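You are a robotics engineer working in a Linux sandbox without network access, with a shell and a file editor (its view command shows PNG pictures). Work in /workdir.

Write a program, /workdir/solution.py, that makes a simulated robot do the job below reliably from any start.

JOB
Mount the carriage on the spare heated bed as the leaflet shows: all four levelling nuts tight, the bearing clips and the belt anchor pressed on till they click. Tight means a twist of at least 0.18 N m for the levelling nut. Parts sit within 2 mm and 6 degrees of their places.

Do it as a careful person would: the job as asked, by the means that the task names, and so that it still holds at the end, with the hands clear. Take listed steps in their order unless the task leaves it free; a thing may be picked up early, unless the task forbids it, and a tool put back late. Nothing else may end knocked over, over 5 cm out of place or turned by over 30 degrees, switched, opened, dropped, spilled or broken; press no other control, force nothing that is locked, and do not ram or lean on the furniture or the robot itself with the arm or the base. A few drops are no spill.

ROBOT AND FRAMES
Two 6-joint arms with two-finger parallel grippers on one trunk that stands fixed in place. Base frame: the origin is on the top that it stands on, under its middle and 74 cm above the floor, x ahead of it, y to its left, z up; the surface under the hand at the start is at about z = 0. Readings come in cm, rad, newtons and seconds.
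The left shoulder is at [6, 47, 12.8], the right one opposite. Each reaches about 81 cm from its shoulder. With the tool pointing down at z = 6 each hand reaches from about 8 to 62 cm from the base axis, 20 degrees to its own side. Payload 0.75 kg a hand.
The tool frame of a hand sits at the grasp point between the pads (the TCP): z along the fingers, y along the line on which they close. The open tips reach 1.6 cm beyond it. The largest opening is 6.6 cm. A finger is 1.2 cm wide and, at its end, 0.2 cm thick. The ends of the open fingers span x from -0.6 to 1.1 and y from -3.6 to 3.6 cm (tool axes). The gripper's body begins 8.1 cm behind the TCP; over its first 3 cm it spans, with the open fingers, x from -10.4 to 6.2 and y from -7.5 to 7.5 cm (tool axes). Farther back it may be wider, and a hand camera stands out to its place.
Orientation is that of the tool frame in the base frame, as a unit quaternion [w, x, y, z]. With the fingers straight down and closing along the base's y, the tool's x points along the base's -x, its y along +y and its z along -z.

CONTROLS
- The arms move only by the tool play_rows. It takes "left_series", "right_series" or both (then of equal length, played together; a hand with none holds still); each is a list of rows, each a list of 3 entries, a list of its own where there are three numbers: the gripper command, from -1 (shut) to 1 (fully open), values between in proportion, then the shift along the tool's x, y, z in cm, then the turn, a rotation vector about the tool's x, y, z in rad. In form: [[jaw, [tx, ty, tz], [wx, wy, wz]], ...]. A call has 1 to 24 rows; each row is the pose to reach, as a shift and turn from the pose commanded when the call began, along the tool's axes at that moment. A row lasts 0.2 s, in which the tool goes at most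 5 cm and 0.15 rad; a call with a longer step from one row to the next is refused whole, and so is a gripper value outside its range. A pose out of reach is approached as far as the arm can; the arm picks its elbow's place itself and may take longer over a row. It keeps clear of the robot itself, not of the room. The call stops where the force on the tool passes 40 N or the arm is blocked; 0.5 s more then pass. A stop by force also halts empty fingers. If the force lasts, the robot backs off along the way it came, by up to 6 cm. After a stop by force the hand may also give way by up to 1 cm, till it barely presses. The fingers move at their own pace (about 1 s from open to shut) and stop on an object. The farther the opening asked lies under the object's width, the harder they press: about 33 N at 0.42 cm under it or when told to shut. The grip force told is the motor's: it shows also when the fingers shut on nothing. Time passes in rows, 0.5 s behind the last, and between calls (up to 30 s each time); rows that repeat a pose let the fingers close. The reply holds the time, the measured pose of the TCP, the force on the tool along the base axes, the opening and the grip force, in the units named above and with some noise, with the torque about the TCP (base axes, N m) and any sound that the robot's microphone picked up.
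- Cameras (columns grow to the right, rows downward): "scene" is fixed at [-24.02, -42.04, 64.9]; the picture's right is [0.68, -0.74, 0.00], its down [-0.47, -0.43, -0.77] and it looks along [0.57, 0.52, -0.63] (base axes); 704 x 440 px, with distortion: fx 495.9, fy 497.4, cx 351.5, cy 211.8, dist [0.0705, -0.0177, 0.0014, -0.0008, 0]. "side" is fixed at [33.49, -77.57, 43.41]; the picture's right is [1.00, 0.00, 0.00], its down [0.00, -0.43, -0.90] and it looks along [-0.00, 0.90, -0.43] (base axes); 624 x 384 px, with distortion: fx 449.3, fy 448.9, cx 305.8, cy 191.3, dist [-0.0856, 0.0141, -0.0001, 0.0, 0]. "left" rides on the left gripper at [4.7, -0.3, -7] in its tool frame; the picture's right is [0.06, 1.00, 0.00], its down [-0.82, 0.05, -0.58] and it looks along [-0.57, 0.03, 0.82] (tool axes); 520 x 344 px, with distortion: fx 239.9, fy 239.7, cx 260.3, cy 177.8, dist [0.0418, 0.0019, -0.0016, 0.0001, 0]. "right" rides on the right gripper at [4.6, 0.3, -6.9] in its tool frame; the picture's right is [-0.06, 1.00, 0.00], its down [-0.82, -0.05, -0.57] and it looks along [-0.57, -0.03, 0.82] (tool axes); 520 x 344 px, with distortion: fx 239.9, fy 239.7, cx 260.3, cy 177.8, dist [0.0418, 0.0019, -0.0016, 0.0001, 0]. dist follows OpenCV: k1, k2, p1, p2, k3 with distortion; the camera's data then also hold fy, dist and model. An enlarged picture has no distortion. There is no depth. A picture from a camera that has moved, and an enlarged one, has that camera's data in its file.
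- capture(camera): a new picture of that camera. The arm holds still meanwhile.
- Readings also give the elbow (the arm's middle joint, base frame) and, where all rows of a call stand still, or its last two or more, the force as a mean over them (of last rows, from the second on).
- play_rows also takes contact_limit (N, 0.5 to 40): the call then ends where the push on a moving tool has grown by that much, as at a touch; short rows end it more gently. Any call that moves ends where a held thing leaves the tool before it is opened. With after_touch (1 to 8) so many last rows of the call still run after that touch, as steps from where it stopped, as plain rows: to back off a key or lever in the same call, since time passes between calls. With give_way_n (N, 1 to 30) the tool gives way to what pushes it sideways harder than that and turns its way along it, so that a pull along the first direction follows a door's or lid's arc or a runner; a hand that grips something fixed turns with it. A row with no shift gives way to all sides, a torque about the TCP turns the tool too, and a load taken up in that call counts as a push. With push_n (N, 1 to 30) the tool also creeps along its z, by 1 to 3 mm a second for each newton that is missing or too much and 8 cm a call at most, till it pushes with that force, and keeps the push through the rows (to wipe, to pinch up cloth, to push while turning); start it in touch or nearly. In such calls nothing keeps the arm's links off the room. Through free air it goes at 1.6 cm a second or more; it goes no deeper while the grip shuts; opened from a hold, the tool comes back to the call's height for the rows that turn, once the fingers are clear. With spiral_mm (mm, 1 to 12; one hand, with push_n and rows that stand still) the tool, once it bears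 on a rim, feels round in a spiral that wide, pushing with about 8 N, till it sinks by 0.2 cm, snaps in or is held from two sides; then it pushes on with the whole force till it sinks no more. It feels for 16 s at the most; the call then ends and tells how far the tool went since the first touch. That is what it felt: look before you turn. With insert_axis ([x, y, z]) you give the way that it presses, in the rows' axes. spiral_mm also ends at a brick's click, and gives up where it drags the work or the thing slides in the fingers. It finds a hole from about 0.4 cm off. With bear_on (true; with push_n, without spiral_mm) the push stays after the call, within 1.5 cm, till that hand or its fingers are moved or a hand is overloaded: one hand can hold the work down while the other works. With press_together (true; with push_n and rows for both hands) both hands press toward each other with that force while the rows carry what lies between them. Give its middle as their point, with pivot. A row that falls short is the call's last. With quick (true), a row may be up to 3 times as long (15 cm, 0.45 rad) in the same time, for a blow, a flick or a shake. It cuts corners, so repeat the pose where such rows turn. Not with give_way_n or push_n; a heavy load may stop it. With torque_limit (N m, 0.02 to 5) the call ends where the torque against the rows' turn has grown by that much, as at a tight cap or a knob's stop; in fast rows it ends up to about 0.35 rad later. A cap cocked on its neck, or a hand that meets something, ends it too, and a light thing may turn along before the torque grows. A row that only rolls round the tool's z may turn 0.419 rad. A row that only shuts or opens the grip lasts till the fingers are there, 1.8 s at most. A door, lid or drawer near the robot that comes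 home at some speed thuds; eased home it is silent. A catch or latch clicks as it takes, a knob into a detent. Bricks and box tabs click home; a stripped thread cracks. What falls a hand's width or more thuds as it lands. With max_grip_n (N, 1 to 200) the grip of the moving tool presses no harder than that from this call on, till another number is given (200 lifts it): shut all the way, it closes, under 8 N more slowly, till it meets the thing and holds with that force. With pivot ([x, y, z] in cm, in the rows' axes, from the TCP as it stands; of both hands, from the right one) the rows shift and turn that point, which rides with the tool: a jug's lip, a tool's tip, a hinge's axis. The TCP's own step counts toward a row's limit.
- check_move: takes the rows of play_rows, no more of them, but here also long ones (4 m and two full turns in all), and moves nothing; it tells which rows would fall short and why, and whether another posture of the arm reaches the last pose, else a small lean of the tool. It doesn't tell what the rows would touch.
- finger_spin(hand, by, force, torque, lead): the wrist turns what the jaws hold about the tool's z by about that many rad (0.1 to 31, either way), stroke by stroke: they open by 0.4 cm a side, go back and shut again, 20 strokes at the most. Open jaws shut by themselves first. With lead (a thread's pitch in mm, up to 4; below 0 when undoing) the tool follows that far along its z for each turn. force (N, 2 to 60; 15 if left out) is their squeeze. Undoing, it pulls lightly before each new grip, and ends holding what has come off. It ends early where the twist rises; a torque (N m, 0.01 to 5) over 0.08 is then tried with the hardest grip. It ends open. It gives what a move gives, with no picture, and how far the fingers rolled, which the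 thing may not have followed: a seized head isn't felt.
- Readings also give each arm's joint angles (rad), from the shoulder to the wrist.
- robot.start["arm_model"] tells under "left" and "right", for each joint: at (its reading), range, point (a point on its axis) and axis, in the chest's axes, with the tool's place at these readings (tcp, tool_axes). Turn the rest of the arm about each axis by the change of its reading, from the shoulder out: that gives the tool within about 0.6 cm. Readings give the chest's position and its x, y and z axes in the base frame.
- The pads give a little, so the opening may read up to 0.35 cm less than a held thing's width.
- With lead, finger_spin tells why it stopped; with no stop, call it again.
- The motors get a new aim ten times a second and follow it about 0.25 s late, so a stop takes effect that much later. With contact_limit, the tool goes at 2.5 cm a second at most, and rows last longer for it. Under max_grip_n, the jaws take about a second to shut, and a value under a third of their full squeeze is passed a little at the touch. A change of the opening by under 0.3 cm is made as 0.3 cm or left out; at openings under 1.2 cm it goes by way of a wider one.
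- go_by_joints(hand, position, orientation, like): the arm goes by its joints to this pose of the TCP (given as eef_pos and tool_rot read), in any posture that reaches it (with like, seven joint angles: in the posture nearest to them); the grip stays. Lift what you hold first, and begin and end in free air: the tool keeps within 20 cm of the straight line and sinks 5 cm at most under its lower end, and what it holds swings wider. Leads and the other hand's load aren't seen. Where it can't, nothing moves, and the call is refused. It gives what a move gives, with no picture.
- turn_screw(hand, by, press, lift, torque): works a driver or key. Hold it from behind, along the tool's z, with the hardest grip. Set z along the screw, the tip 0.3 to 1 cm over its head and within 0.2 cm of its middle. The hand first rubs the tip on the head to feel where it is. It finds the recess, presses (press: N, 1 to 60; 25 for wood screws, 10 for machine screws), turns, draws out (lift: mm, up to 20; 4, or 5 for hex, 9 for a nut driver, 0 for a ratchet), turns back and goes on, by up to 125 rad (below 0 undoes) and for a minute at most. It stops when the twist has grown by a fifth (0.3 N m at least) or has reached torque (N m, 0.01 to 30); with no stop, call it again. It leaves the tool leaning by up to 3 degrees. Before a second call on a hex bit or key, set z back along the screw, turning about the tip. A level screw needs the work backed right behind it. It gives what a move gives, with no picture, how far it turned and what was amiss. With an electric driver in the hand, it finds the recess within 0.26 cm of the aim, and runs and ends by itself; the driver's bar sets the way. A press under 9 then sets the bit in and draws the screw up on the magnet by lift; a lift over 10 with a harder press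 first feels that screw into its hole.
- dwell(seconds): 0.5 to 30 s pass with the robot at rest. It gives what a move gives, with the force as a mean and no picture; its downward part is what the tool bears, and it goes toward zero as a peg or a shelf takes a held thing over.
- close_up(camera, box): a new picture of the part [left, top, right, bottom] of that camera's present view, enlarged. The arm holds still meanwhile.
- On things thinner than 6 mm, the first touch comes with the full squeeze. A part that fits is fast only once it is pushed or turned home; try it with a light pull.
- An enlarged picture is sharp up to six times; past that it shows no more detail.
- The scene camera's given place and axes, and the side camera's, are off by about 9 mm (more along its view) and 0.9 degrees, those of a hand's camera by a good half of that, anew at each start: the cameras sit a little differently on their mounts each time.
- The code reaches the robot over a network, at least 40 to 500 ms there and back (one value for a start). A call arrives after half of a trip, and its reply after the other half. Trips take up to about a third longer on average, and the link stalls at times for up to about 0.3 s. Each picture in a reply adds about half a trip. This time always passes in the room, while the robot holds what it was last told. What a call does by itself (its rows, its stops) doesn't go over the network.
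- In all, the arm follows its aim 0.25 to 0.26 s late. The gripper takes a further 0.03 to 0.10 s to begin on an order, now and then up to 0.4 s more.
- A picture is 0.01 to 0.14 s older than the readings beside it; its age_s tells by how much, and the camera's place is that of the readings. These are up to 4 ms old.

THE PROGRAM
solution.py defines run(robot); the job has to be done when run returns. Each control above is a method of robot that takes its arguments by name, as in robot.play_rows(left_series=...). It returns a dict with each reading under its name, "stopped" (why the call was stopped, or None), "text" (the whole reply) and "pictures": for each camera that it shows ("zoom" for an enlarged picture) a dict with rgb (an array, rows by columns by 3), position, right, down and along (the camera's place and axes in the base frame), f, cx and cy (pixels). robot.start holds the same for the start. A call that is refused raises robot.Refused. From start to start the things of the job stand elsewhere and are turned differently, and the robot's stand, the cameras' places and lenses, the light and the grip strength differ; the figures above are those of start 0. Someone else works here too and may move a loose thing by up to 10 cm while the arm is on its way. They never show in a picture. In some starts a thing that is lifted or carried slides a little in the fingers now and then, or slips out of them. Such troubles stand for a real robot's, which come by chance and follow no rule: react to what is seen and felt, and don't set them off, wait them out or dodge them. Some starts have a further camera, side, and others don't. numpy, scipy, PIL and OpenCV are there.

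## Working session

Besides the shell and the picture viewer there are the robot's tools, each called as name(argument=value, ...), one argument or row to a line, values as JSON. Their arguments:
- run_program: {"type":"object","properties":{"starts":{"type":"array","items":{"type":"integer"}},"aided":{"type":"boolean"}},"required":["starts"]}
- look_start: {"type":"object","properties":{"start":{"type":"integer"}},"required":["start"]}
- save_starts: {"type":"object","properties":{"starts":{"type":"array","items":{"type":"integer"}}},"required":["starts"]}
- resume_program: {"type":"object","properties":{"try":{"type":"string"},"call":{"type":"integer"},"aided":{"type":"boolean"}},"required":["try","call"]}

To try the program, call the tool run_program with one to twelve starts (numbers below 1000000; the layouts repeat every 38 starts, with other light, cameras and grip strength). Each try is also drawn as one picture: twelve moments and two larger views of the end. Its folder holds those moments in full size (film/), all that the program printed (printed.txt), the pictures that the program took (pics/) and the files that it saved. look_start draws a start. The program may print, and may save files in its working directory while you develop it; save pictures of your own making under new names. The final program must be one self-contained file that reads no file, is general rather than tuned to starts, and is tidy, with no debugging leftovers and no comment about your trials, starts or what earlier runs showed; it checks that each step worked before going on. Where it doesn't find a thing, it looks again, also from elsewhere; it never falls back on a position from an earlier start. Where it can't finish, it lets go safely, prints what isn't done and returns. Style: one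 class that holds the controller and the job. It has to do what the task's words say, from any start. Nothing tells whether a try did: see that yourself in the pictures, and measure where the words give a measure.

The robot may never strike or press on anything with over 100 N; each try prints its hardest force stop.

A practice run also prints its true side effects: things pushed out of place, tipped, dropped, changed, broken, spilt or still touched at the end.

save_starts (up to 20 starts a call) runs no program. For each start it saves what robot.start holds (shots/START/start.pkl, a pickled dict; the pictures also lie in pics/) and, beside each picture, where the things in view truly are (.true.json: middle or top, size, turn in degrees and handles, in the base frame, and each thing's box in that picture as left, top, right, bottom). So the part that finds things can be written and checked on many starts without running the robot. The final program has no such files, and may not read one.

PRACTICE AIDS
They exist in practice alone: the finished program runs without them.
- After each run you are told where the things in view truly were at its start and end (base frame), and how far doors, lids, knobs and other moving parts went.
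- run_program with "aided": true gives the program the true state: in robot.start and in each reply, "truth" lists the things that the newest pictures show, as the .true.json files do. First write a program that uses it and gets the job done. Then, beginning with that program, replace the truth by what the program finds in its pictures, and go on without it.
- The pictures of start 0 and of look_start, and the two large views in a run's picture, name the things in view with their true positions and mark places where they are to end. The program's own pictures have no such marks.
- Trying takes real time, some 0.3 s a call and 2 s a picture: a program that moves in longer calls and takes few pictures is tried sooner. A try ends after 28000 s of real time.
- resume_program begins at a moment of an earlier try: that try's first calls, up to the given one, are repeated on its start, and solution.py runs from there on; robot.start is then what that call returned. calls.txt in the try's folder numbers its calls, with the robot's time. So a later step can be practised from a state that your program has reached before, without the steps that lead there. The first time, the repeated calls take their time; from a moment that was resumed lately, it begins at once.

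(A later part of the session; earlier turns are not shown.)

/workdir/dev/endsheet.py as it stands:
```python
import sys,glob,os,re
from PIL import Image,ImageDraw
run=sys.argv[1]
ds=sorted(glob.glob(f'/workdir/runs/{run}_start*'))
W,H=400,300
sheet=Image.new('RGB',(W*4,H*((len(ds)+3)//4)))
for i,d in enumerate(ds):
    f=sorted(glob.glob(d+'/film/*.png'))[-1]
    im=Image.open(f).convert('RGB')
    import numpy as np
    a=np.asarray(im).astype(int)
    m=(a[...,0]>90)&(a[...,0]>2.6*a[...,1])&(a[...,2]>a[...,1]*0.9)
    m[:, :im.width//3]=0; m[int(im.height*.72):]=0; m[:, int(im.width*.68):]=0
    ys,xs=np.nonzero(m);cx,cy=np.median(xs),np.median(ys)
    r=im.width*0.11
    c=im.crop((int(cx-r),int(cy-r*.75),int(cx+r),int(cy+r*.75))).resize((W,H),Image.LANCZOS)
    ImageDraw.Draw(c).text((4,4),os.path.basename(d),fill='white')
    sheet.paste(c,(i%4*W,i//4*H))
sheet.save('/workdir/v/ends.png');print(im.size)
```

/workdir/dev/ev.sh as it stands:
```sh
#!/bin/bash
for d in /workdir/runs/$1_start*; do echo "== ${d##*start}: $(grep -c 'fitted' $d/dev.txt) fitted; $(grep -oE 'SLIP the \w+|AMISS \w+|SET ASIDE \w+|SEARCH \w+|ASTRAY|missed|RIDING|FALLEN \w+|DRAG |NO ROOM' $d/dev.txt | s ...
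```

run_program(
  starts=[314,315,316,317,318,319,320,321,322,323,324,325],
)

```text
start 314: the program ran to its end; ended at 2819 s after 1590 calls; force stops 0; side effects: none; picture: runs/062_start314/film.png
truly, at the start (base frame, cm): bed carriage middle [31.1, 37.5, 1.7], turned 34.0 degrees; silicone spacer middle [48.2, 16.1, 0.9], turned -92.0 degrees; linear bearing middle [37.3, 21.6, 0.7], turned 94.0 degrees; silicone spacer middle [43.5, -25.8, 0.9], turned 126.0 degrees; linear bearing middle [9.6, -22.1, 0.7], turned -96.0 degrees; silicone spacer middle [44.3, -21.4, 0.9], turned -95.0 degrees; linear bearing middle [48.5, -19.7, 0.7], turned 166.0 degrees; silicone spacer middle [18.6, 5.4, 0.9], turned 105.0 degrees; linear bearing middle [44.0, -6.8, 0.7], turned -132.0 degrees; levelling nut middle [23.8, -20.6, 0.5], turned 41.0 degrees; levelling nut middle [30.9, -30.3, 0.5], turned -51.0 degrees; levelling nut middle [32.0, -8.6, 0.5], turned -50.0 degrees; levelling nut middle [52.3, 1.4, 0.5], turned 78.0 degrees; bearing clip middle [48.9, -8.9, 1.0], turned -84.0 degrees; bearing clip middle [64.2, -25.3, 1.0], turned 69.0 degrees; bearing clip middle [21.7, -8.4, 1.0], turned -112.0 degrees
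truly, at the end (base frame, cm): bed carriage middle [34.7, 8.1, 3.5], turned -90.0 degrees; silicone spacer middle [27.3, 18.1, 2.0], turned -116.0 degrees; linear bearing middle [38.0, 13.4, 4.0], turned -90.0 degrees; silicone spacer middle [42.3, 18.1, 2.0], turned 129.0 degrees; linear bearing middle [38.0, 2.9, 4.0], turned 90.0 degrees; silicone spacer middle [27.3, -1.9, 2.0], turned -52.0 degrees; linear bearing middle [31.2, 13.4, 4.0], turned -90.0 degrees; silicone spacer middle [42.2, -2.0, 2.0], turned 114.0 degrees; linear bearing middle [31.2, 2.9, 4.0], turned -90.0 degrees; levelling nut middle [27.2, -1.9, 3.8], turned 6.0 degrees; levelling nut middle [27.2, 18.1, 3.8], turned 10.0 degrees; levelling nut middle [42.2, -1.9, 3.8], turned -66.0 degrees; levelling nut middle [42.2, 18.1, 3.8], turned -25.0 degrees; bearing clip middle [31.3, 2.9, 4.3], turned -90.0 degrees; bearing clip middle [38.1, 13.3, 4.3], turned -90.0 degrees; bearing clip middle [38.1, 2.9, 4.3], turned 90.0 degrees
press None stops None

start 315: the program ran to its end; ended at 2659 s after 1496 calls; force stops 0; side effects: none; picture: runs/062_start315/film.png
truly, at the start (base frame, cm): bed carriage middle [27.1, 41.3, 1.9], turned -15.0 degrees; silicone spacer middle [10.6, -15.0, 0.9], turned 44.0 degrees; linear bearing middle [47.7, -5.1, 0.7], turned -42.0 degrees; silicone spacer middle [17.0, 11.7, 0.9], turned -125.0 degrees; linear bearing middle [45.2, 16.9, 0.7], turned -16.0 degrees; silicone spacer middle [20.8, -8.3, 0.9], turned 23.0 degrees; linear bearing middle [11.9, 11.1, 0.7], turned 4.0 degrees; silicone spacer middle [15.9, -25.3, 0.9], turned -140.0 degrees; linear bearing middle [50.3, -18.7, 0.7], turned -97.0 degrees;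 levelling nut middle [45.9, 6.7, 0.5], turned -98.0 degrees; levelling nut middle [38.5, -12.4, 0.5], turned 77.0 degrees; levelling nut middle [15.3, 2.1, 0.5], turned 21.0 degrees; levelling nut middle [41.5, -2.6, 0.5], turned -2.0 degrees; bearing clip middle [53.1, -25.0, 1.0], turned -92.0 degrees; bearing clip middle [41.9, -18.6, 1.0], turned -19.0 degrees; bearing clip middle [24.1, -27.1, 1.0], turned 121.0 degrees
truly, at the end (base frame, cm): bed carriage middle [29.7, 13.1, 3.5], turned -90.0 degrees; silicone spacer middle [22.2, 3.1, 2.0], turned 37.0 degrees; linear bearing middle [33.0, 18.4, 4.0], turned -90.0 degrees; silicone spacer middle [22.2, 23.0, 2.0], turned -114.0 degrees; linear bearing middle [26.2, 18.4, 4.0], turned 90.0 degrees; silicone spacer middle [37.2, 23.1, 2.0], turned -7.0 degrees; linear bearing middle [33.1, 7.9, 4.0], turned 90.0 degrees; silicone spacer middle [37.2, 3.1, 2.0], turned -127.0 degrees; linear bearing middle [26.2, 8.0, 4.0], turned -89.0 degrees; levelling nut middle [22.2, 23.1, 3.8], turned -131.0 degrees; levelling nut middle [22.2, 3.1, 3.8], turned 23.0 degrees; levelling nut middle [37.2, 3.1, 3.8], turned -160.0 degrees; levelling nut middle [37.2, 23.1, 3.8], turned -90.0 degrees; bearing clip middle [26.3, 7.9, 4.3], turned 90.0 degrees; bearing clip middle [33.1, 18.3, 4.3], turned -90.0 degrees; bearing clip middle [33.1, 7.9, 4.3], turned 90.0 degrees
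press None stops None

start 316: the program ran to its end; ended at 2148 s after 1388 calls; force stops 0; side effects: none; picture: runs/062_start316/film.png
truly, at the start (base frame, cm): bed carriage middle [35.6, 48.4, 1.8], turned -72.0 degrees; silicone spacer middle [27.2, -22.8, 0.9], turned 72.0 degrees; linear bearing middle [41.8, 13.6, 0.7], turned 94.0 degrees; silicone spacer middle [19.4, -23.3, 0.9], turned -59.0 degrees; linear bearing middle [42.5, 3.3, 0.7], turned -31.0 degrees; silicone spacer middle [21.3, -0.5, 0.9], turned -42.0 degrees; linear bearing middle [23.1, -4.7, 0.7], turned -1.0 degrees; silicone spacer middle [42.8, -23.2, 0.9], turned -20.0 degrees; linear bearing middle [23.1, -16.9, 0.7], turned 153.0 degrees; levelling nut middle [40.7, -4.3, 0.5], turned 47.0 degrees; levelling nut middle [32.3, 2.4, 0.5], turned -179.0 degrees; levelling nut middle [11.5, -5.5, 0.5], turned 36.0 degrees; levelling nut middle [13.1, 16.4, 0.5], turned -153.0 degrees; bearing clip middle [4.5, -8.6, 1.0], turned 93.0 degrees; bearing clip middle [17.6, 7.1, 1.0], turned 166.0 degrees; bearing clip middle [53.1, -3.8, 1.0], turned -165.0 degrees
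truly, at the end (base frame, cm): bed carriage middle [29.7, 18.1, 3.5], turned -90.0 degrees; silicone spacer middle [37.3, 28.0, 2.0], turned 48.0 degrees; linear bearing middle [33.1, 23.3, 4.0], turned 90.0 degrees; silicone spacer middle [22.3, 28.0, 2.0], turned 18.0 degrees; linear bearing middle [26.3, 23.3, 4.0], turned -90.0 degrees; silicone spacer middle [37.3, 8.0, 2.0], turned 142.0 degrees; linear bearing middle [33.0, 12.9, 4.0], turned 90.0 degrees; silicone spacer middle [22.2, 8.1, 2.0], turned 5.0 degrees; linear bearing middle [26.3, 12.9, 4.0], turned 90.0 degrees; levelling nut middle [37.3, 28.0, 3.8], turned -42.0 degrees; levelling nut middle [22.2, 8.1, 3.8], turned 149.0 degrees; levelling nut middle [22.3, 28.1, 3.8], turned 44.0 degrees; levelling nut middle [37.2, 8.0, 3.8], turned 15.0 degrees; bearing clip middle [26.3, 12.9, 4.3], turned -90.0 degrees; bearing clip middle [26.3, 23.3, 4.3], turned 90.0 degrees; bearing clip middle [33.1, 23.3, 4.3], turned 90.0 degrees
press None stops None

start 317: the program ran to its end; ended at 2387 s after 1557 calls; force stops 0; side effects: none; picture: runs/062_start317/film.png
truly, at the start (base frame, cm): bed carriage middle [25.1, 36.4, 1.5], turned 76.0 degrees; silicone spacer middle [51.8, 3.1, 0.9], turned 178.0 degrees; linear bearing middle [21.1, 15.2, 0.7], turned 141.0 degrees; silicone spacer middle [36.8, -33.3, 0.9], turned -143.0 degrees; linear bearing middle [46.7, -2.1, 0.7], turned 106.0 degrees; silicone spacer middle [42.4, -23.1, 0.9], turned -4.0 degrees; linear bearing middle [47.3, 3.0, 0.7], turned 130.0 degrees; silicone spacer middle [25.5, -9.1, 0.9], turned 115.0 degrees; linear bearing middle [56.0, -16.0, 0.7], turned -153.0 degrees; levelling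 nut middle [55.4, -24.2, 0.5], turned 176.0 degrees; levelling nut middle [48.7, -20.0, 0.5], turned -110.0 degrees; levelling nut middle [51.3, 9.2, 0.5], turned -73.0 degrees; levelling nut middle [47.8, -10.2, 0.5], turned -74.0 degrees; bearing clip middle [19.9, -26.2, 1.0], turned 25.0 degrees; bearing clip middle [30.0, -19.3, 1.0], turned -136.0 degrees; bearing clip middle [53.0, -3.8, 1.0], turned 162.0 degrees
truly, at the end (base frame, cm): bed carriage middle [34.8, 8.0, 3.5], turned 90.0 degrees; silicone spacer middle [42.2, 18.0, 2.0], turned 82.0 degrees; linear bearing middle [38.1, 2.9, 4.0], turned -90.0 degrees; silicone spacer middle [42.3, -2.0, 2.0], turned -67.0 degrees; linear bearing middle [38.2, 13.3, 4.0], turned 90.0 degrees; silicone spacer middle [27.2, -2.0, 2.0], turned 35.0 degrees; linear bearing middle [31.3, 13.3, 4.0], turned 90.0 degrees; silicone spacer middle [27.3, 18.0, 2.0], turned 156.0 degrees; linear bearing middle [31.3, 2.8, 4.0], turned -90.0 degrees; levelling nut middle [27.2, -2.0, 3.8], turned 174.0 degrees; levelling nut middle [42.2, 18.0, 3.8], turned -124.0 degrees; levelling nut middle [27.2, 18.0, 3.8], turned -135.0 degrees; levelling nut middle [42.2, -2.0, 3.8], turned -71.0 degrees; bearing clip middle [38.2, 2.8, 4.3], turned -90.0 degrees; bearing clip middle [31.4, 2.8, 4.3], turned 90.0 degrees; bearing clip middle [38.2, 13.2, 4.3], turned 90.0 degrees
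press None stops None

start 318: the program ran to its end; ended at 2457 s after 1483 calls; force stops 0; side effects: none; picture: runs/062_start318/film.png
truly, at the start (base frame, cm): bed carriage middle [32.1, 42.6, 1.7], turned -56.0 degrees; silicone spacer middle [17.2, -9.0, 0.9], turned 95.0 degrees; linear bearing middle [46.7, -8.7, 0.7], turned 173.0 degrees; silicone spacer middle [49.9, 2.7, 0.9], turned 9.0 degrees; linear bearing middle [38.7, -24.4, 1.0], turned -112.0 degrees; silicone spacer middle [11.3, -1.3, 0.9], turned -88.0 degrees; linear bearing middle [17.3, -13.5, 0.7], turned 39.0 degrees; silicone spacer middle [31.2, -19.3, 0.9], turned -125.0 degrees; linear bearing middle [42.7, -7.7, 0.7], turned 174.0 degrees; levelling nut middle [52.0, 15.6, 0.5], turned 84.0 degrees; levelling nut middle [51.4, 8.3, 0.5], turned 44.0 degrees; levelling nut middle [43.6, -19.8, 0.5], turned -105.0 degrees; levelling nut middle [28.4, -26.1, 0.5], turned 115.0 degrees; bearing clip middle [59.6, -26.5, 1.0], turned 20.0 degrees; bearing clip middle [17.7, -30.2, 1.0], turned 20.0 degrees; bearing clip middle [51.5, -10.6, 1.0], turned -68.0 degrees
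truly, at the end (base frame, cm): bed carriage middle [34.7, 8.0, 3.5], turned -90.0 degrees; silicone spacer middle [27.2, 18.1, 2.0], turned 96.0 degrees; linear bearing middle [31.3, 2.8, 4.0], turned -90.0 degrees; silicone spacer middle [42.2, 18.0, 2.0], turned -53.0 degrees; linear bearing middle [38.1, 2.8, 4.0], turned 91.0 degrees; silicone spacer middle [27.3, -2.0, 2.0], turned -68.0 degrees; linear bearing middle [31.3, 13.3, 4.0], turned 90.0 degrees; silicone spacer middle [42.3, -1.9, 2.0], turned -67.0 degrees; linear bearing middle [38.1, 13.3, 4.0], turned -90.0 degrees; levelling nut middle [27.2, 18.0, 3.8], turned 80.0 degrees; levelling nut middle [42.2, 18.0, 3.8], turned -79.0 degrees; levelling nut middle [42.2, -2.0, 3.8], turned -88.0 degrees; levelling nut middle [27.2, -2.0, 3.8], turned 107.0 degrees; bearing clip middle [31.3, 2.9, 4.3], turned 90.0 degrees; bearing clip middle [31.3, 13.3, 4.3], turned 90.0 degrees; bearing clip middle [38.1, 13.2, 4.3], turned -90.0 degrees
press None stops None

start 319: the program ran to its end; ended at 2694 s after 1672 calls; force stops 0; side effects: none; picture: runs/062_start319/film.png
truly, at the start (base frame, cm): bed carriage middle [41.7, 32.8, 1.8], turned -175.0 degrees; silicone spacer middle [41.4, -18.8, 0.9], turned -46.0 degrees; linear bearing middle [42.3, -24.4, 0.7], turned 51.0 degrees; silicone spacer middle [25.0, -11.5, 0.9], turned 174.0 degrees; linear bearing middle [21.3, -6.6, 0.7], turned -148.0 degrees; silicone spacer middle [21.7, 19.9, 0.9], turned 51.0 degrees; linear bearing middle [59.0, -17.1, 0.7], turned 50.0 degrees; silicone spacer middle [52.5, -25.7, 0.9], turned -66.0 degrees; linear bearing middle [28.4, -8.3, 0.7], turned -9.0 degrees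; levelling nut middle [49.8, -7.4, 0.5], turned -45.0 degrees; levelling nut middle [51.9, -0.1, 0.5], turned -65.0 degrees; levelling nut middle [52.0, 8.5, 0.5], turned 111.0 degrees; levelling nut middle [43.8, -10.8, 0.5], turned 95.0 degrees; bearing clip middle [30.2, -29.7, 1.0], turned 57.0 degrees; bearing clip middle [22.3, -20.3, 1.0], turned 40.0 degrees; bearing clip middle [15.5, 15.6, 1.0], turned -160.0 degrees
truly, at the end (base frame, cm): bed carriage middle [34.7, 8.1, 3.5], turned 90.0 degrees; silicone spacer middle [42.2, 18.0, 2.0], turned -97.0 degrees; linear bearing middle [31.3, 2.9, 4.0], turned 90.0 degrees; silicone spacer middle [27.2, -2.0, 2.0], turned 173.0 degrees; linear bearing middle [38.0, 3.0, 4.0], turned 90.0 degrees; silicone spacer middle [27.2, 18.1, 2.0], turned 68.0 degrees; linear bearing middle [38.1, 13.4, 4.0], turned -90.0 degrees; silicone spacer middle [42.2, -2.0, 2.0], turned -36.0 degrees; linear bearing middle [31.3, 13.4, 4.0], turned 90.0 degrees; levelling nut middle [27.2, -1.9, 3.8], turned -65.0 degrees; levelling nut middle [42.2, 18.1, 3.8], turned 175.0 degrees; levelling nut middle [27.2, 18.1, 3.8], turned 86.0 degrees; levelling nut middle [42.2, -1.9, 3.8], turned 80.0 degrees; bearing clip middle [31.3, 2.9, 4.3], turned -90.0 degrees; bearing clip middle [38.1, 13.3, 4.3], turned -90.0 degrees; bearing clip middle [38.1, 2.9, 4.3], turned 90.0 degrees
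press None stops None

start 320: the program ran to its end; ended at 2475 s after 1688 calls; force stops 0; side effects: none; picture: runs/062_start320/film.png
truly, at the start (base frame, cm): bed carriage middle [29.4, 36.9, 1.6], turned -4.0 degrees; silicone spacer middle [49.2, 6.2, 0.9], turned 170.0 degrees; linear bearing middle [51.9, 10.7, 0.7], turned 96.0 degrees; silicone spacer middle [16.8, 12.5, 0.9], turned 142.0 degrees; linear bearing middle [19.8, -7.0, 0.7], turned -88.0 degrees; silicone spacer middle [21.6, 17.2, 0.9], turned 40.0 degrees; linear bearing middle [28.3, -14.6, 0.7], turned -75.0 degrees; silicone spacer middle [50.6, -31.4, 0.9], turned 91.0 degrees; linear bearing middle [50.8, -9.2, 0.7], turned 176.0 degrees; levelling nut middle [14.0, -27.5, 0.5], turned -6.0 degrees; levelling nut middle [51.7, 17.1, 0.5], turned 7.0 degrees; levelling nut middle [49.7, -18.2, 0.5], turned 123.0 degrees; levelling nut middle [43.6, -10.8, 0.5], turned 15.0 degrees; bearing clip middle [24.0, -31.3, 1.0], turned 40.0 degrees; bearing clip middle [12.5, -13.2, 1.0], turned 34.0 degrees; bearing clip middle [55.4, -19.8, 1.0], turned -32.0 degrees
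truly, at the end (base frame, cm): bed carriage middle [34.7, 8.1, 3.5], turned -90.0 degrees; silicone spacer middle [42.3, 18.1, 2.0], turned 82.0 degrees; linear bearing middle [31.2, 13.4, 4.0], turned 90.0 degrees; silicone spacer middle [27.3, 18.0, 2.0], turned 143.0 degrees; linear bearing middle [38.0, 3.0, 4.0], turned 90.0 degrees; silicone spacer middle [27.3, -1.9, 2.0], turned 173.0 degrees; linear bearing middle [31.2, 2.9, 4.0], turned -90.0 degrees; silicone spacer middle [42.3, -1.9, 2.0], turned 141.0 degrees; linear bearing middle [38.0, 13.4, 4.0], turned -90.0 degrees; levelling nut middle [42.2, 18.1, 3.8], turned -62.0 degrees; levelling nut middle [27.2, 18.1, 3.8], turned -21.0 degrees; levelling nut middle [27.2, -1.9, 3.8], turned 127.0 degrees; levelling nut middle [42.2, -1.9, 3.8], turned 3.0 degrees; bearing clip middle [31.3, 13.3, 4.3], turned -90.0 degrees; bearing clip middle [38.1, 2.9, 4.3], turned -90.0 degrees; bearing clip middle [31.3, 2.9, 4.3], turned 90.0 degrees
press None stops None

start 321: the program ran to its end; ended at 2430 s after 1383 calls; force stops 0; side effects: none; picture: runs/062_start321/film.png
truly, at the start (base frame, cm): bed carriage middle [30.5, 46.7, 1.8], turned -147.0 degrees; silicone spacer middle [49.4, -0.9, 0.9], turned -156.0 degrees; linear bearing middle [24.7, -26.6, 0.7], turned -130.0 degrees; silicone spacer middle [33.9, -2.9, 0.9], turned 115.0 degrees; linear bearing middle [46.0, 3.3, 0.7], turned 180.0 degrees; silicone spacer middle [11.2, -18.7, 0.9], turned 9.0 degrees; linear bearing middle [21.9, -21.3, 0.7], turned 165.0 degrees; silicone spacer middle [44.3, -12.6, 0.9], turned -113.0 degrees; linear bearing middle [53.4, -19.8, 0.7], turned 168.0 degrees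; levelling nut middle [39.7, -3.1, 0.5], turned -79.0 degrees; levelling nut middle [22.5, -5.2, 0.5], turned -150.0 degrees; levelling nut middle [37.9, -15.4, 0.5], turned 1.0 degrees; levelling nut middle [44.4, 11.2, 0.5], turned -165.0 degrees; bearing clip middle [47.4, 21.9, 1.0], turned -15.0 degrees; bearing clip middle [59.0, -12.9, 1.0], turned 35.0 degrees; bearing clip middle [38.3, -10.5, 1.0], turned 134.0 degrees
truly, at the end (base frame, cm): bed carriage middle [29.7, 13.1, 3.5], turned 90.0 degrees; silicone spacer middle [22.3, 23.1, 2.0], turned 9.0 degrees; linear bearing middle [26.3, 18.4, 4.0], turned -90.0 degrees; silicone spacer middle [37.3, 3.0, 2.0], turned 139.0 degrees; linear bearing middle [33.1, 7.9, 4.0], turned 90.0 degrees; silicone spacer middle [22.2, 3.0, 2.0], turned -8.0 degrees; linear bearing middle [33.1, 18.4, 4.0], turned -90.0 degrees; silicone spacer middle [37.2, 23.0, 2.0], turned -142.0 degrees; linear bearing middle [26.3, 7.9, 4.0], turned -90.0 degrees; levelling nut middle [37.3, 23.1, 3.8], turned -172.0 degrees; levelling nut middle [22.2, 3.1, 3.8], turned 162.0 degrees; levelling nut middle [37.2, 3.1, 3.8], turned -18.0 degrees; levelling nut middle [22.3, 23.1, 3.8], turned 136.0 degrees; bearing clip middle [26.3, 18.3, 4.3], turned 90.0 degrees; bearing clip middle [33.1, 18.3, 4.3], turned 90.0 degrees; bearing clip middle [26.3, 7.9, 4.3], turned -90.0 degrees
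press None stops None

start 322: the program ran to its end; ended at 3038 s after 1578 calls; force stops 0; side effects: none; picture: runs/062_start322/film.png
truly, at the start (base frame, cm): bed carriage middle [30.1, 41.5, 1.8], turned -139.0 degrees; silicone spacer middle [14.0, 0.4, 0.9], turned 163.0 degrees; linear bearing middle [49.0, 14.3, 0.7], turned -92.0 degrees; silicone spacer middle [17.9, 0.7, 0.9], turned -2.0 degrees; linear bearing middle [22.5, -19.6, 0.7], turned 73.0 degrees; silicone spacer middle [22.9, -28.2, 0.9], turned -115.0 degrees; linear bearing middle [59.7, -13.0, 0.7], turned -78.0 degrees; silicone spacer middle [48.3, -29.7, 0.9], turned -87.0 degrees; linear bearing middle [30.0, -12.3, 0.7], turned -83.0 degrees; levelling nut middle [38.7, -7.7, 0.5], turned -90.0 degrees; levelling nut middle [45.0, -10.5, 0.5], turned 150.0 degrees; levelling nut middle [46.6, -19.7, 0.5], turned -140.0 degrees; levelling nut middle [52.0, 1.4, 0.5], turned -24.0 degrees; bearing clip middle [28.3, -22.4, 1.0], turned -43.0 degrees; bearing clip middle [53.6, -16.7, 1.0], turned -132.0 degrees; bearing clip middle [11.1, 7.1, 1.0], turned -146.0 degrees
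truly, at the end (base frame, cm): bed carriage middle [34.7, 8.1, 3.5], turned -90.0 degrees; silicone spacer middle [27.2, -2.0, 2.0], turned 128.0 degrees; linear bearing middle [38.1, 13.4, 4.0], turned -90.0 degrees; silicone spacer middle [27.2, 18.1, 2.0], turned 9.0 degrees; linear bearing middle [38.1, 3.0, 4.0], turned -90.0 degrees; silicone spacer middle [42.2, -1.9, 2.0], turned -83.0 degrees; linear bearing middle [31.3, 2.9, 4.0], turned -90.0 degrees; linear bearing middle [31.3, 13.4, 4.0], turned -90.0 degrees; levelling nut middle [27.2, 18.1, 3.8], turned -139.0 degrees; levelling nut middle [27.2, -1.9, 3.8], turned 113.0 degrees; levelling nut middle [42.2, -1.9, 3.8], turned -126.0 degrees; levelling nut middle [42.2, 18.1, 3.8], turned 82.0 degrees; bearing clip middle [31.3, 13.3, 4.3], turned 90.0 degrees; bearing clip middle [38.1, 13.3, 4.3], turned -90.0 degrees; bearing clip middle [38.1, 2.9, 4.3], turned 90.0 degrees; bearing clip middle [31.3, 2.9, 4.3], turned -90.0 degrees
press None stops None

start 323: the program ran to its end; ended at 2785 s after 1689 calls; force stops 0; side effects: none; picture: runs/062_start323/film.png
truly, at the start (base frame, cm): bed carriage middle [39.7, 41.3, 1.8], turned 70.0 degrees; silicone spacer middle [7.3, -21.5, 0.9], turned -152.0 degrees; linear bearing middle [18.6, -13.9, 0.7], turned -106.0 degrees; silicone spacer middle [43.1, -25.3, 0.9], turned 154.0 degrees; linear bearing middle [53.3, -8.0, 0.7], turned -134.0 degrees; silicone spacer middle [30.4, -18.8, 0.9], turned 88.0 degrees; linear bearing middle [42.0, -29.2, 0.7], turned 77.0 degrees; silicone spacer middle [19.7, 13.9, 0.9], turned -145.0 degrees; linear bearing middle [48.3, 6.4, 0.7], turned -6.0 degrees;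 levelling nut middle [14.9, 3.9, 0.5], turned -150.0 degrees; levelling nut middle [29.6, -12.0, 0.5], turned 63.0 degrees; levelling nut middle [51.2, -13.8, 0.5], turned 143.0 degrees; levelling nut middle [50.7, 0.4, 0.5], turned -38.0 degrees; bearing clip middle [44.9, -17.9, 1.0], turned 102.0 degrees; bearing clip middle [21.5, 2.6, 1.0], turned 10.0 degrees; bearing clip middle [14.3, -28.0, 1.0], turned 146.0 degrees
truly, at the end (base frame, cm): bed carriage middle [34.7, 8.1, 3.5], turned -90.0 degrees; silicone spacer middle [42.2, 18.0, 2.0], turned 126.0 degrees; linear bearing middle [38.0, 2.9, 4.0], turned -90.0 degrees; silicone spacer middle [42.2, -1.9, 2.0], turned -156.0 degrees; linear bearing middle [38.1, 13.3, 4.0], turned -90.0 degrees; silicone spacer middle [27.2, -2.0, 2.0], turned 94.0 degrees; linear bearing middle [31.2, 2.9, 4.0], turned 90.0 degrees; silicone spacer middle [27.2, 18.0, 2.0], turned -125.0 degrees; linear bearing middle [31.2, 13.3, 4.0], turned -90.0 degrees; levelling nut middle [42.2, -2.0, 3.8], turned 176.0 degrees; levelling nut middle [27.2, -2.0, 3.8], turned 17.0 degrees; levelling nut middle [27.2, 18.0, 3.8], turned 172.0 degrees; levelling nut middle [42.2, 18.0, 3.8], turned -153.0 degrees; bearing clip middle [31.3, 2.9, 4.3], turned 90.0 degrees; bearing clip middle [38.1, 2.9, 4.3], turned -90.0 degrees; bearing clip middle [31.3, 13.3, 4.3], turned -90.0 degrees
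press None stops None

start 324: the program ran to its end; ended at 2763 s after 1642 calls; force stops 1, the hardest at 40 N; side effects: none; picture: runs/062_start324/film.png
truly, at the start (base frame, cm): bed carriage middle [26.9, 38.3, 1.7], turned -120.0 degrees; silicone spacer middle [18.2, -21.9, 0.9], turned -116.0 degrees; linear bearing middle [16.2, 2.8, 0.7], turned 64.0 degrees; silicone spacer middle [43.8, -24.3, 0.9], turned -161.0 degrees; linear bearing middle [51.9, 10.8, 0.7], turned -84.0 degrees; silicone spacer middle [17.8, -2.9, 0.9], turned -94.0 degrees; linear bearing middle [39.9, -7.3, 0.7], turned 102.0 degrees; silicone spacer middle [57.3, -21.3, 0.9], turned 112.0 degrees; linear bearing middle [24.4, -21.5, 0.7], turned -91.0 degrees; levelling nut middle [29.5, -22.6, 0.5], turned 95.0 degrees; levelling nut middle [46.1, -8.4, 0.5], turned 101.0 degrees; levelling nut middle [51.0, 4.7, 0.5], turned 8.0 degrees; levelling nut middle [48.2, -19.0, 0.5], turned -8.0 degrees; bearing clip middle [20.7, 12.1, 1.0], turned -127.0 degrees; bearing clip middle [52.5, -11.7, 1.0], turned 118.0 degrees; bearing clip middle [51.8, -31.1, 1.0], turned 145.0 degrees
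truly, at the end (base frame, cm): bed carriage middle [34.8, 8.1, 3.5], turned 90.0 degrees; silicone spacer middle [27.2, -2.0, 2.0], turned -110.0 degrees; linear bearing middle [38.2, 2.8, 4.0], turned -90.0 degrees; silicone spacer middle [27.3, 18.0, 2.0], turned -70.0 degrees; linear bearing middle [31.3, 13.3, 4.0], turned -90.0 degrees; silicone spacer middle [42.3, -2.0, 2.0], turned -81.0 degrees; linear bearing middle [38.2, 13.3, 4.0], turned 90.0 degrees; silicone spacer middle [42.2, 18.0, 2.0], turned 127.0 degrees; linear bearing middle [31.3, 2.8, 4.0], turned -90.0 degrees; levelling nut middle [27.2, -2.0, 3.8], turned 75.0 degrees; levelling nut middle [42.2, -2.0, 3.8], turned 81.0 degrees; levelling nut middle [27.3, 18.0, 3.8], turned -14.0 degrees; levelling nut middle [42.3, 18.0, 3.8], turned -45.0 degrees; bearing clip middle [38.1, 2.9, 4.3], turned 90.0 degrees; bearing clip middle [38.2, 13.3, 4.3], turned 90.0 degrees; bearing clip middle [31.3, 2.9, 4.3], turned 90.0 degrees
press None stops 1, the hardest at 40 N

start 325: the program ran to its end; ended at 2400 s after 1468 calls; force stops 0; side effects: none; picture: runs/062_start325/film.png
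truly, at the start (base frame, cm): bed carriage middle [40.1, 55.3, 1.5], turned -99.0 degrees; silicone spacer middle [22.0, 2.0, 0.9], turned -3.0 degrees; linear bearing middle [38.5, 2.2, 0.7], turned -134.0 degrees; silicone spacer middle [19.9, -14.4, 0.9], turned 162.0 degrees; linear bearing middle [29.6, -3.6, 0.7], turned -146.0 degrees; silicone spacer middle [34.5, -22.9, 0.9], turned 93.0 degrees; linear bearing middle [5.7, 5.5, 0.7], turned -142.0 degrees; silicone spacer middle [49.4, -8.7, 0.9], turned 173.0 degrees; linear bearing middle [44.6, -21.0, 0.7], turned 50.0 degrees; levelling nut middle [51.5, 12.1, 0.5], turned -66.0 degrees; levelling nut middle [52.6, 1.6, 0.5], turned 132.0 degrees; levelling nut middle [50.4, 33.5, 0.5], turned 39.0 degrees; levelling nut middle [7.4, -8.0, 0.5], turned 27.0 degrees; bearing clip middle [22.3, 34.0, 1.0], turned 26.0 degrees; bearing clip middle [61.4, -14.0, 1.0], turned -154.0 degrees; bearing clip middle [47.3, -2.5, 1.0], turned 93.0 degrees
truly, at the end (base frame, cm): bed carriage middle [34.7, 18.1, 3.5], turned -90.0 degrees; silicone spacer middle [42.2, 8.1, 2.0], turned -174.0 degrees; linear bearing middle [38.0, 12.9, 4.0], turned 90.0 degrees; silicone spacer middle [27.3, 28.0, 2.0], turned -175.0 degrees; linear bearing middle [31.2, 23.4, 4.0], turned -90.0 degrees; silicone spacer middle [42.2, 28.1, 2.0], turned 82.0 degrees; linear bearing middle [38.0, 23.4, 4.0], turned -90.0 degrees; silicone spacer middle [27.2, 8.0, 2.0], turned -179.0 degrees; linear bearing middle [31.2, 13.0, 4.0], turned -90.0 degrees; levelling nut middle [27.2, 8.1, 3.8], turned -5.0 degrees; levelling nut middle [42.2, 28.1, 3.8], turned 25.0 degrees; levelling nut middle [42.2, 8.1, 3.8], turned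 159.0 degrees; levelling nut middle [27.2, 28.1, 3.8], turned -76.0 degrees; bearing clip middle [31.3, 23.3, 4.3], turned 89.0 degrees; bearing clip middle [38.1, 23.3, 4.3], turned 90.0 degrees; bearing clip middle [31.3, 12.9, 4.3], turned -90.0 degrees
press None stops None
```

```bash
cd /workdir; dev/ev.sh 062; grep -l "Not done" runs/062_*/printed.txt; python dev/endsheet.py 062
```

```text
== 314: 18 fitted;  1 ASTRAY 
== 315: 18 fitted; 
== 316: 18 fitted; 
== 317: 18 fitted; 
== 318: 18 fitted;  1 SLIP the carriage 
== 319: 18 fitted; 
== 320: 18 fitted; 
== 321: 18 fitted; 
== 322: 18 fitted;  1 SEARCH nut 
== 323: 18 fitted;  2 ASTRAY 
== 324: 18 fitted;  1 SLIP the carriage 
== 325: 18 fitted;  1 SEARCH nut 
(640, 400)
```

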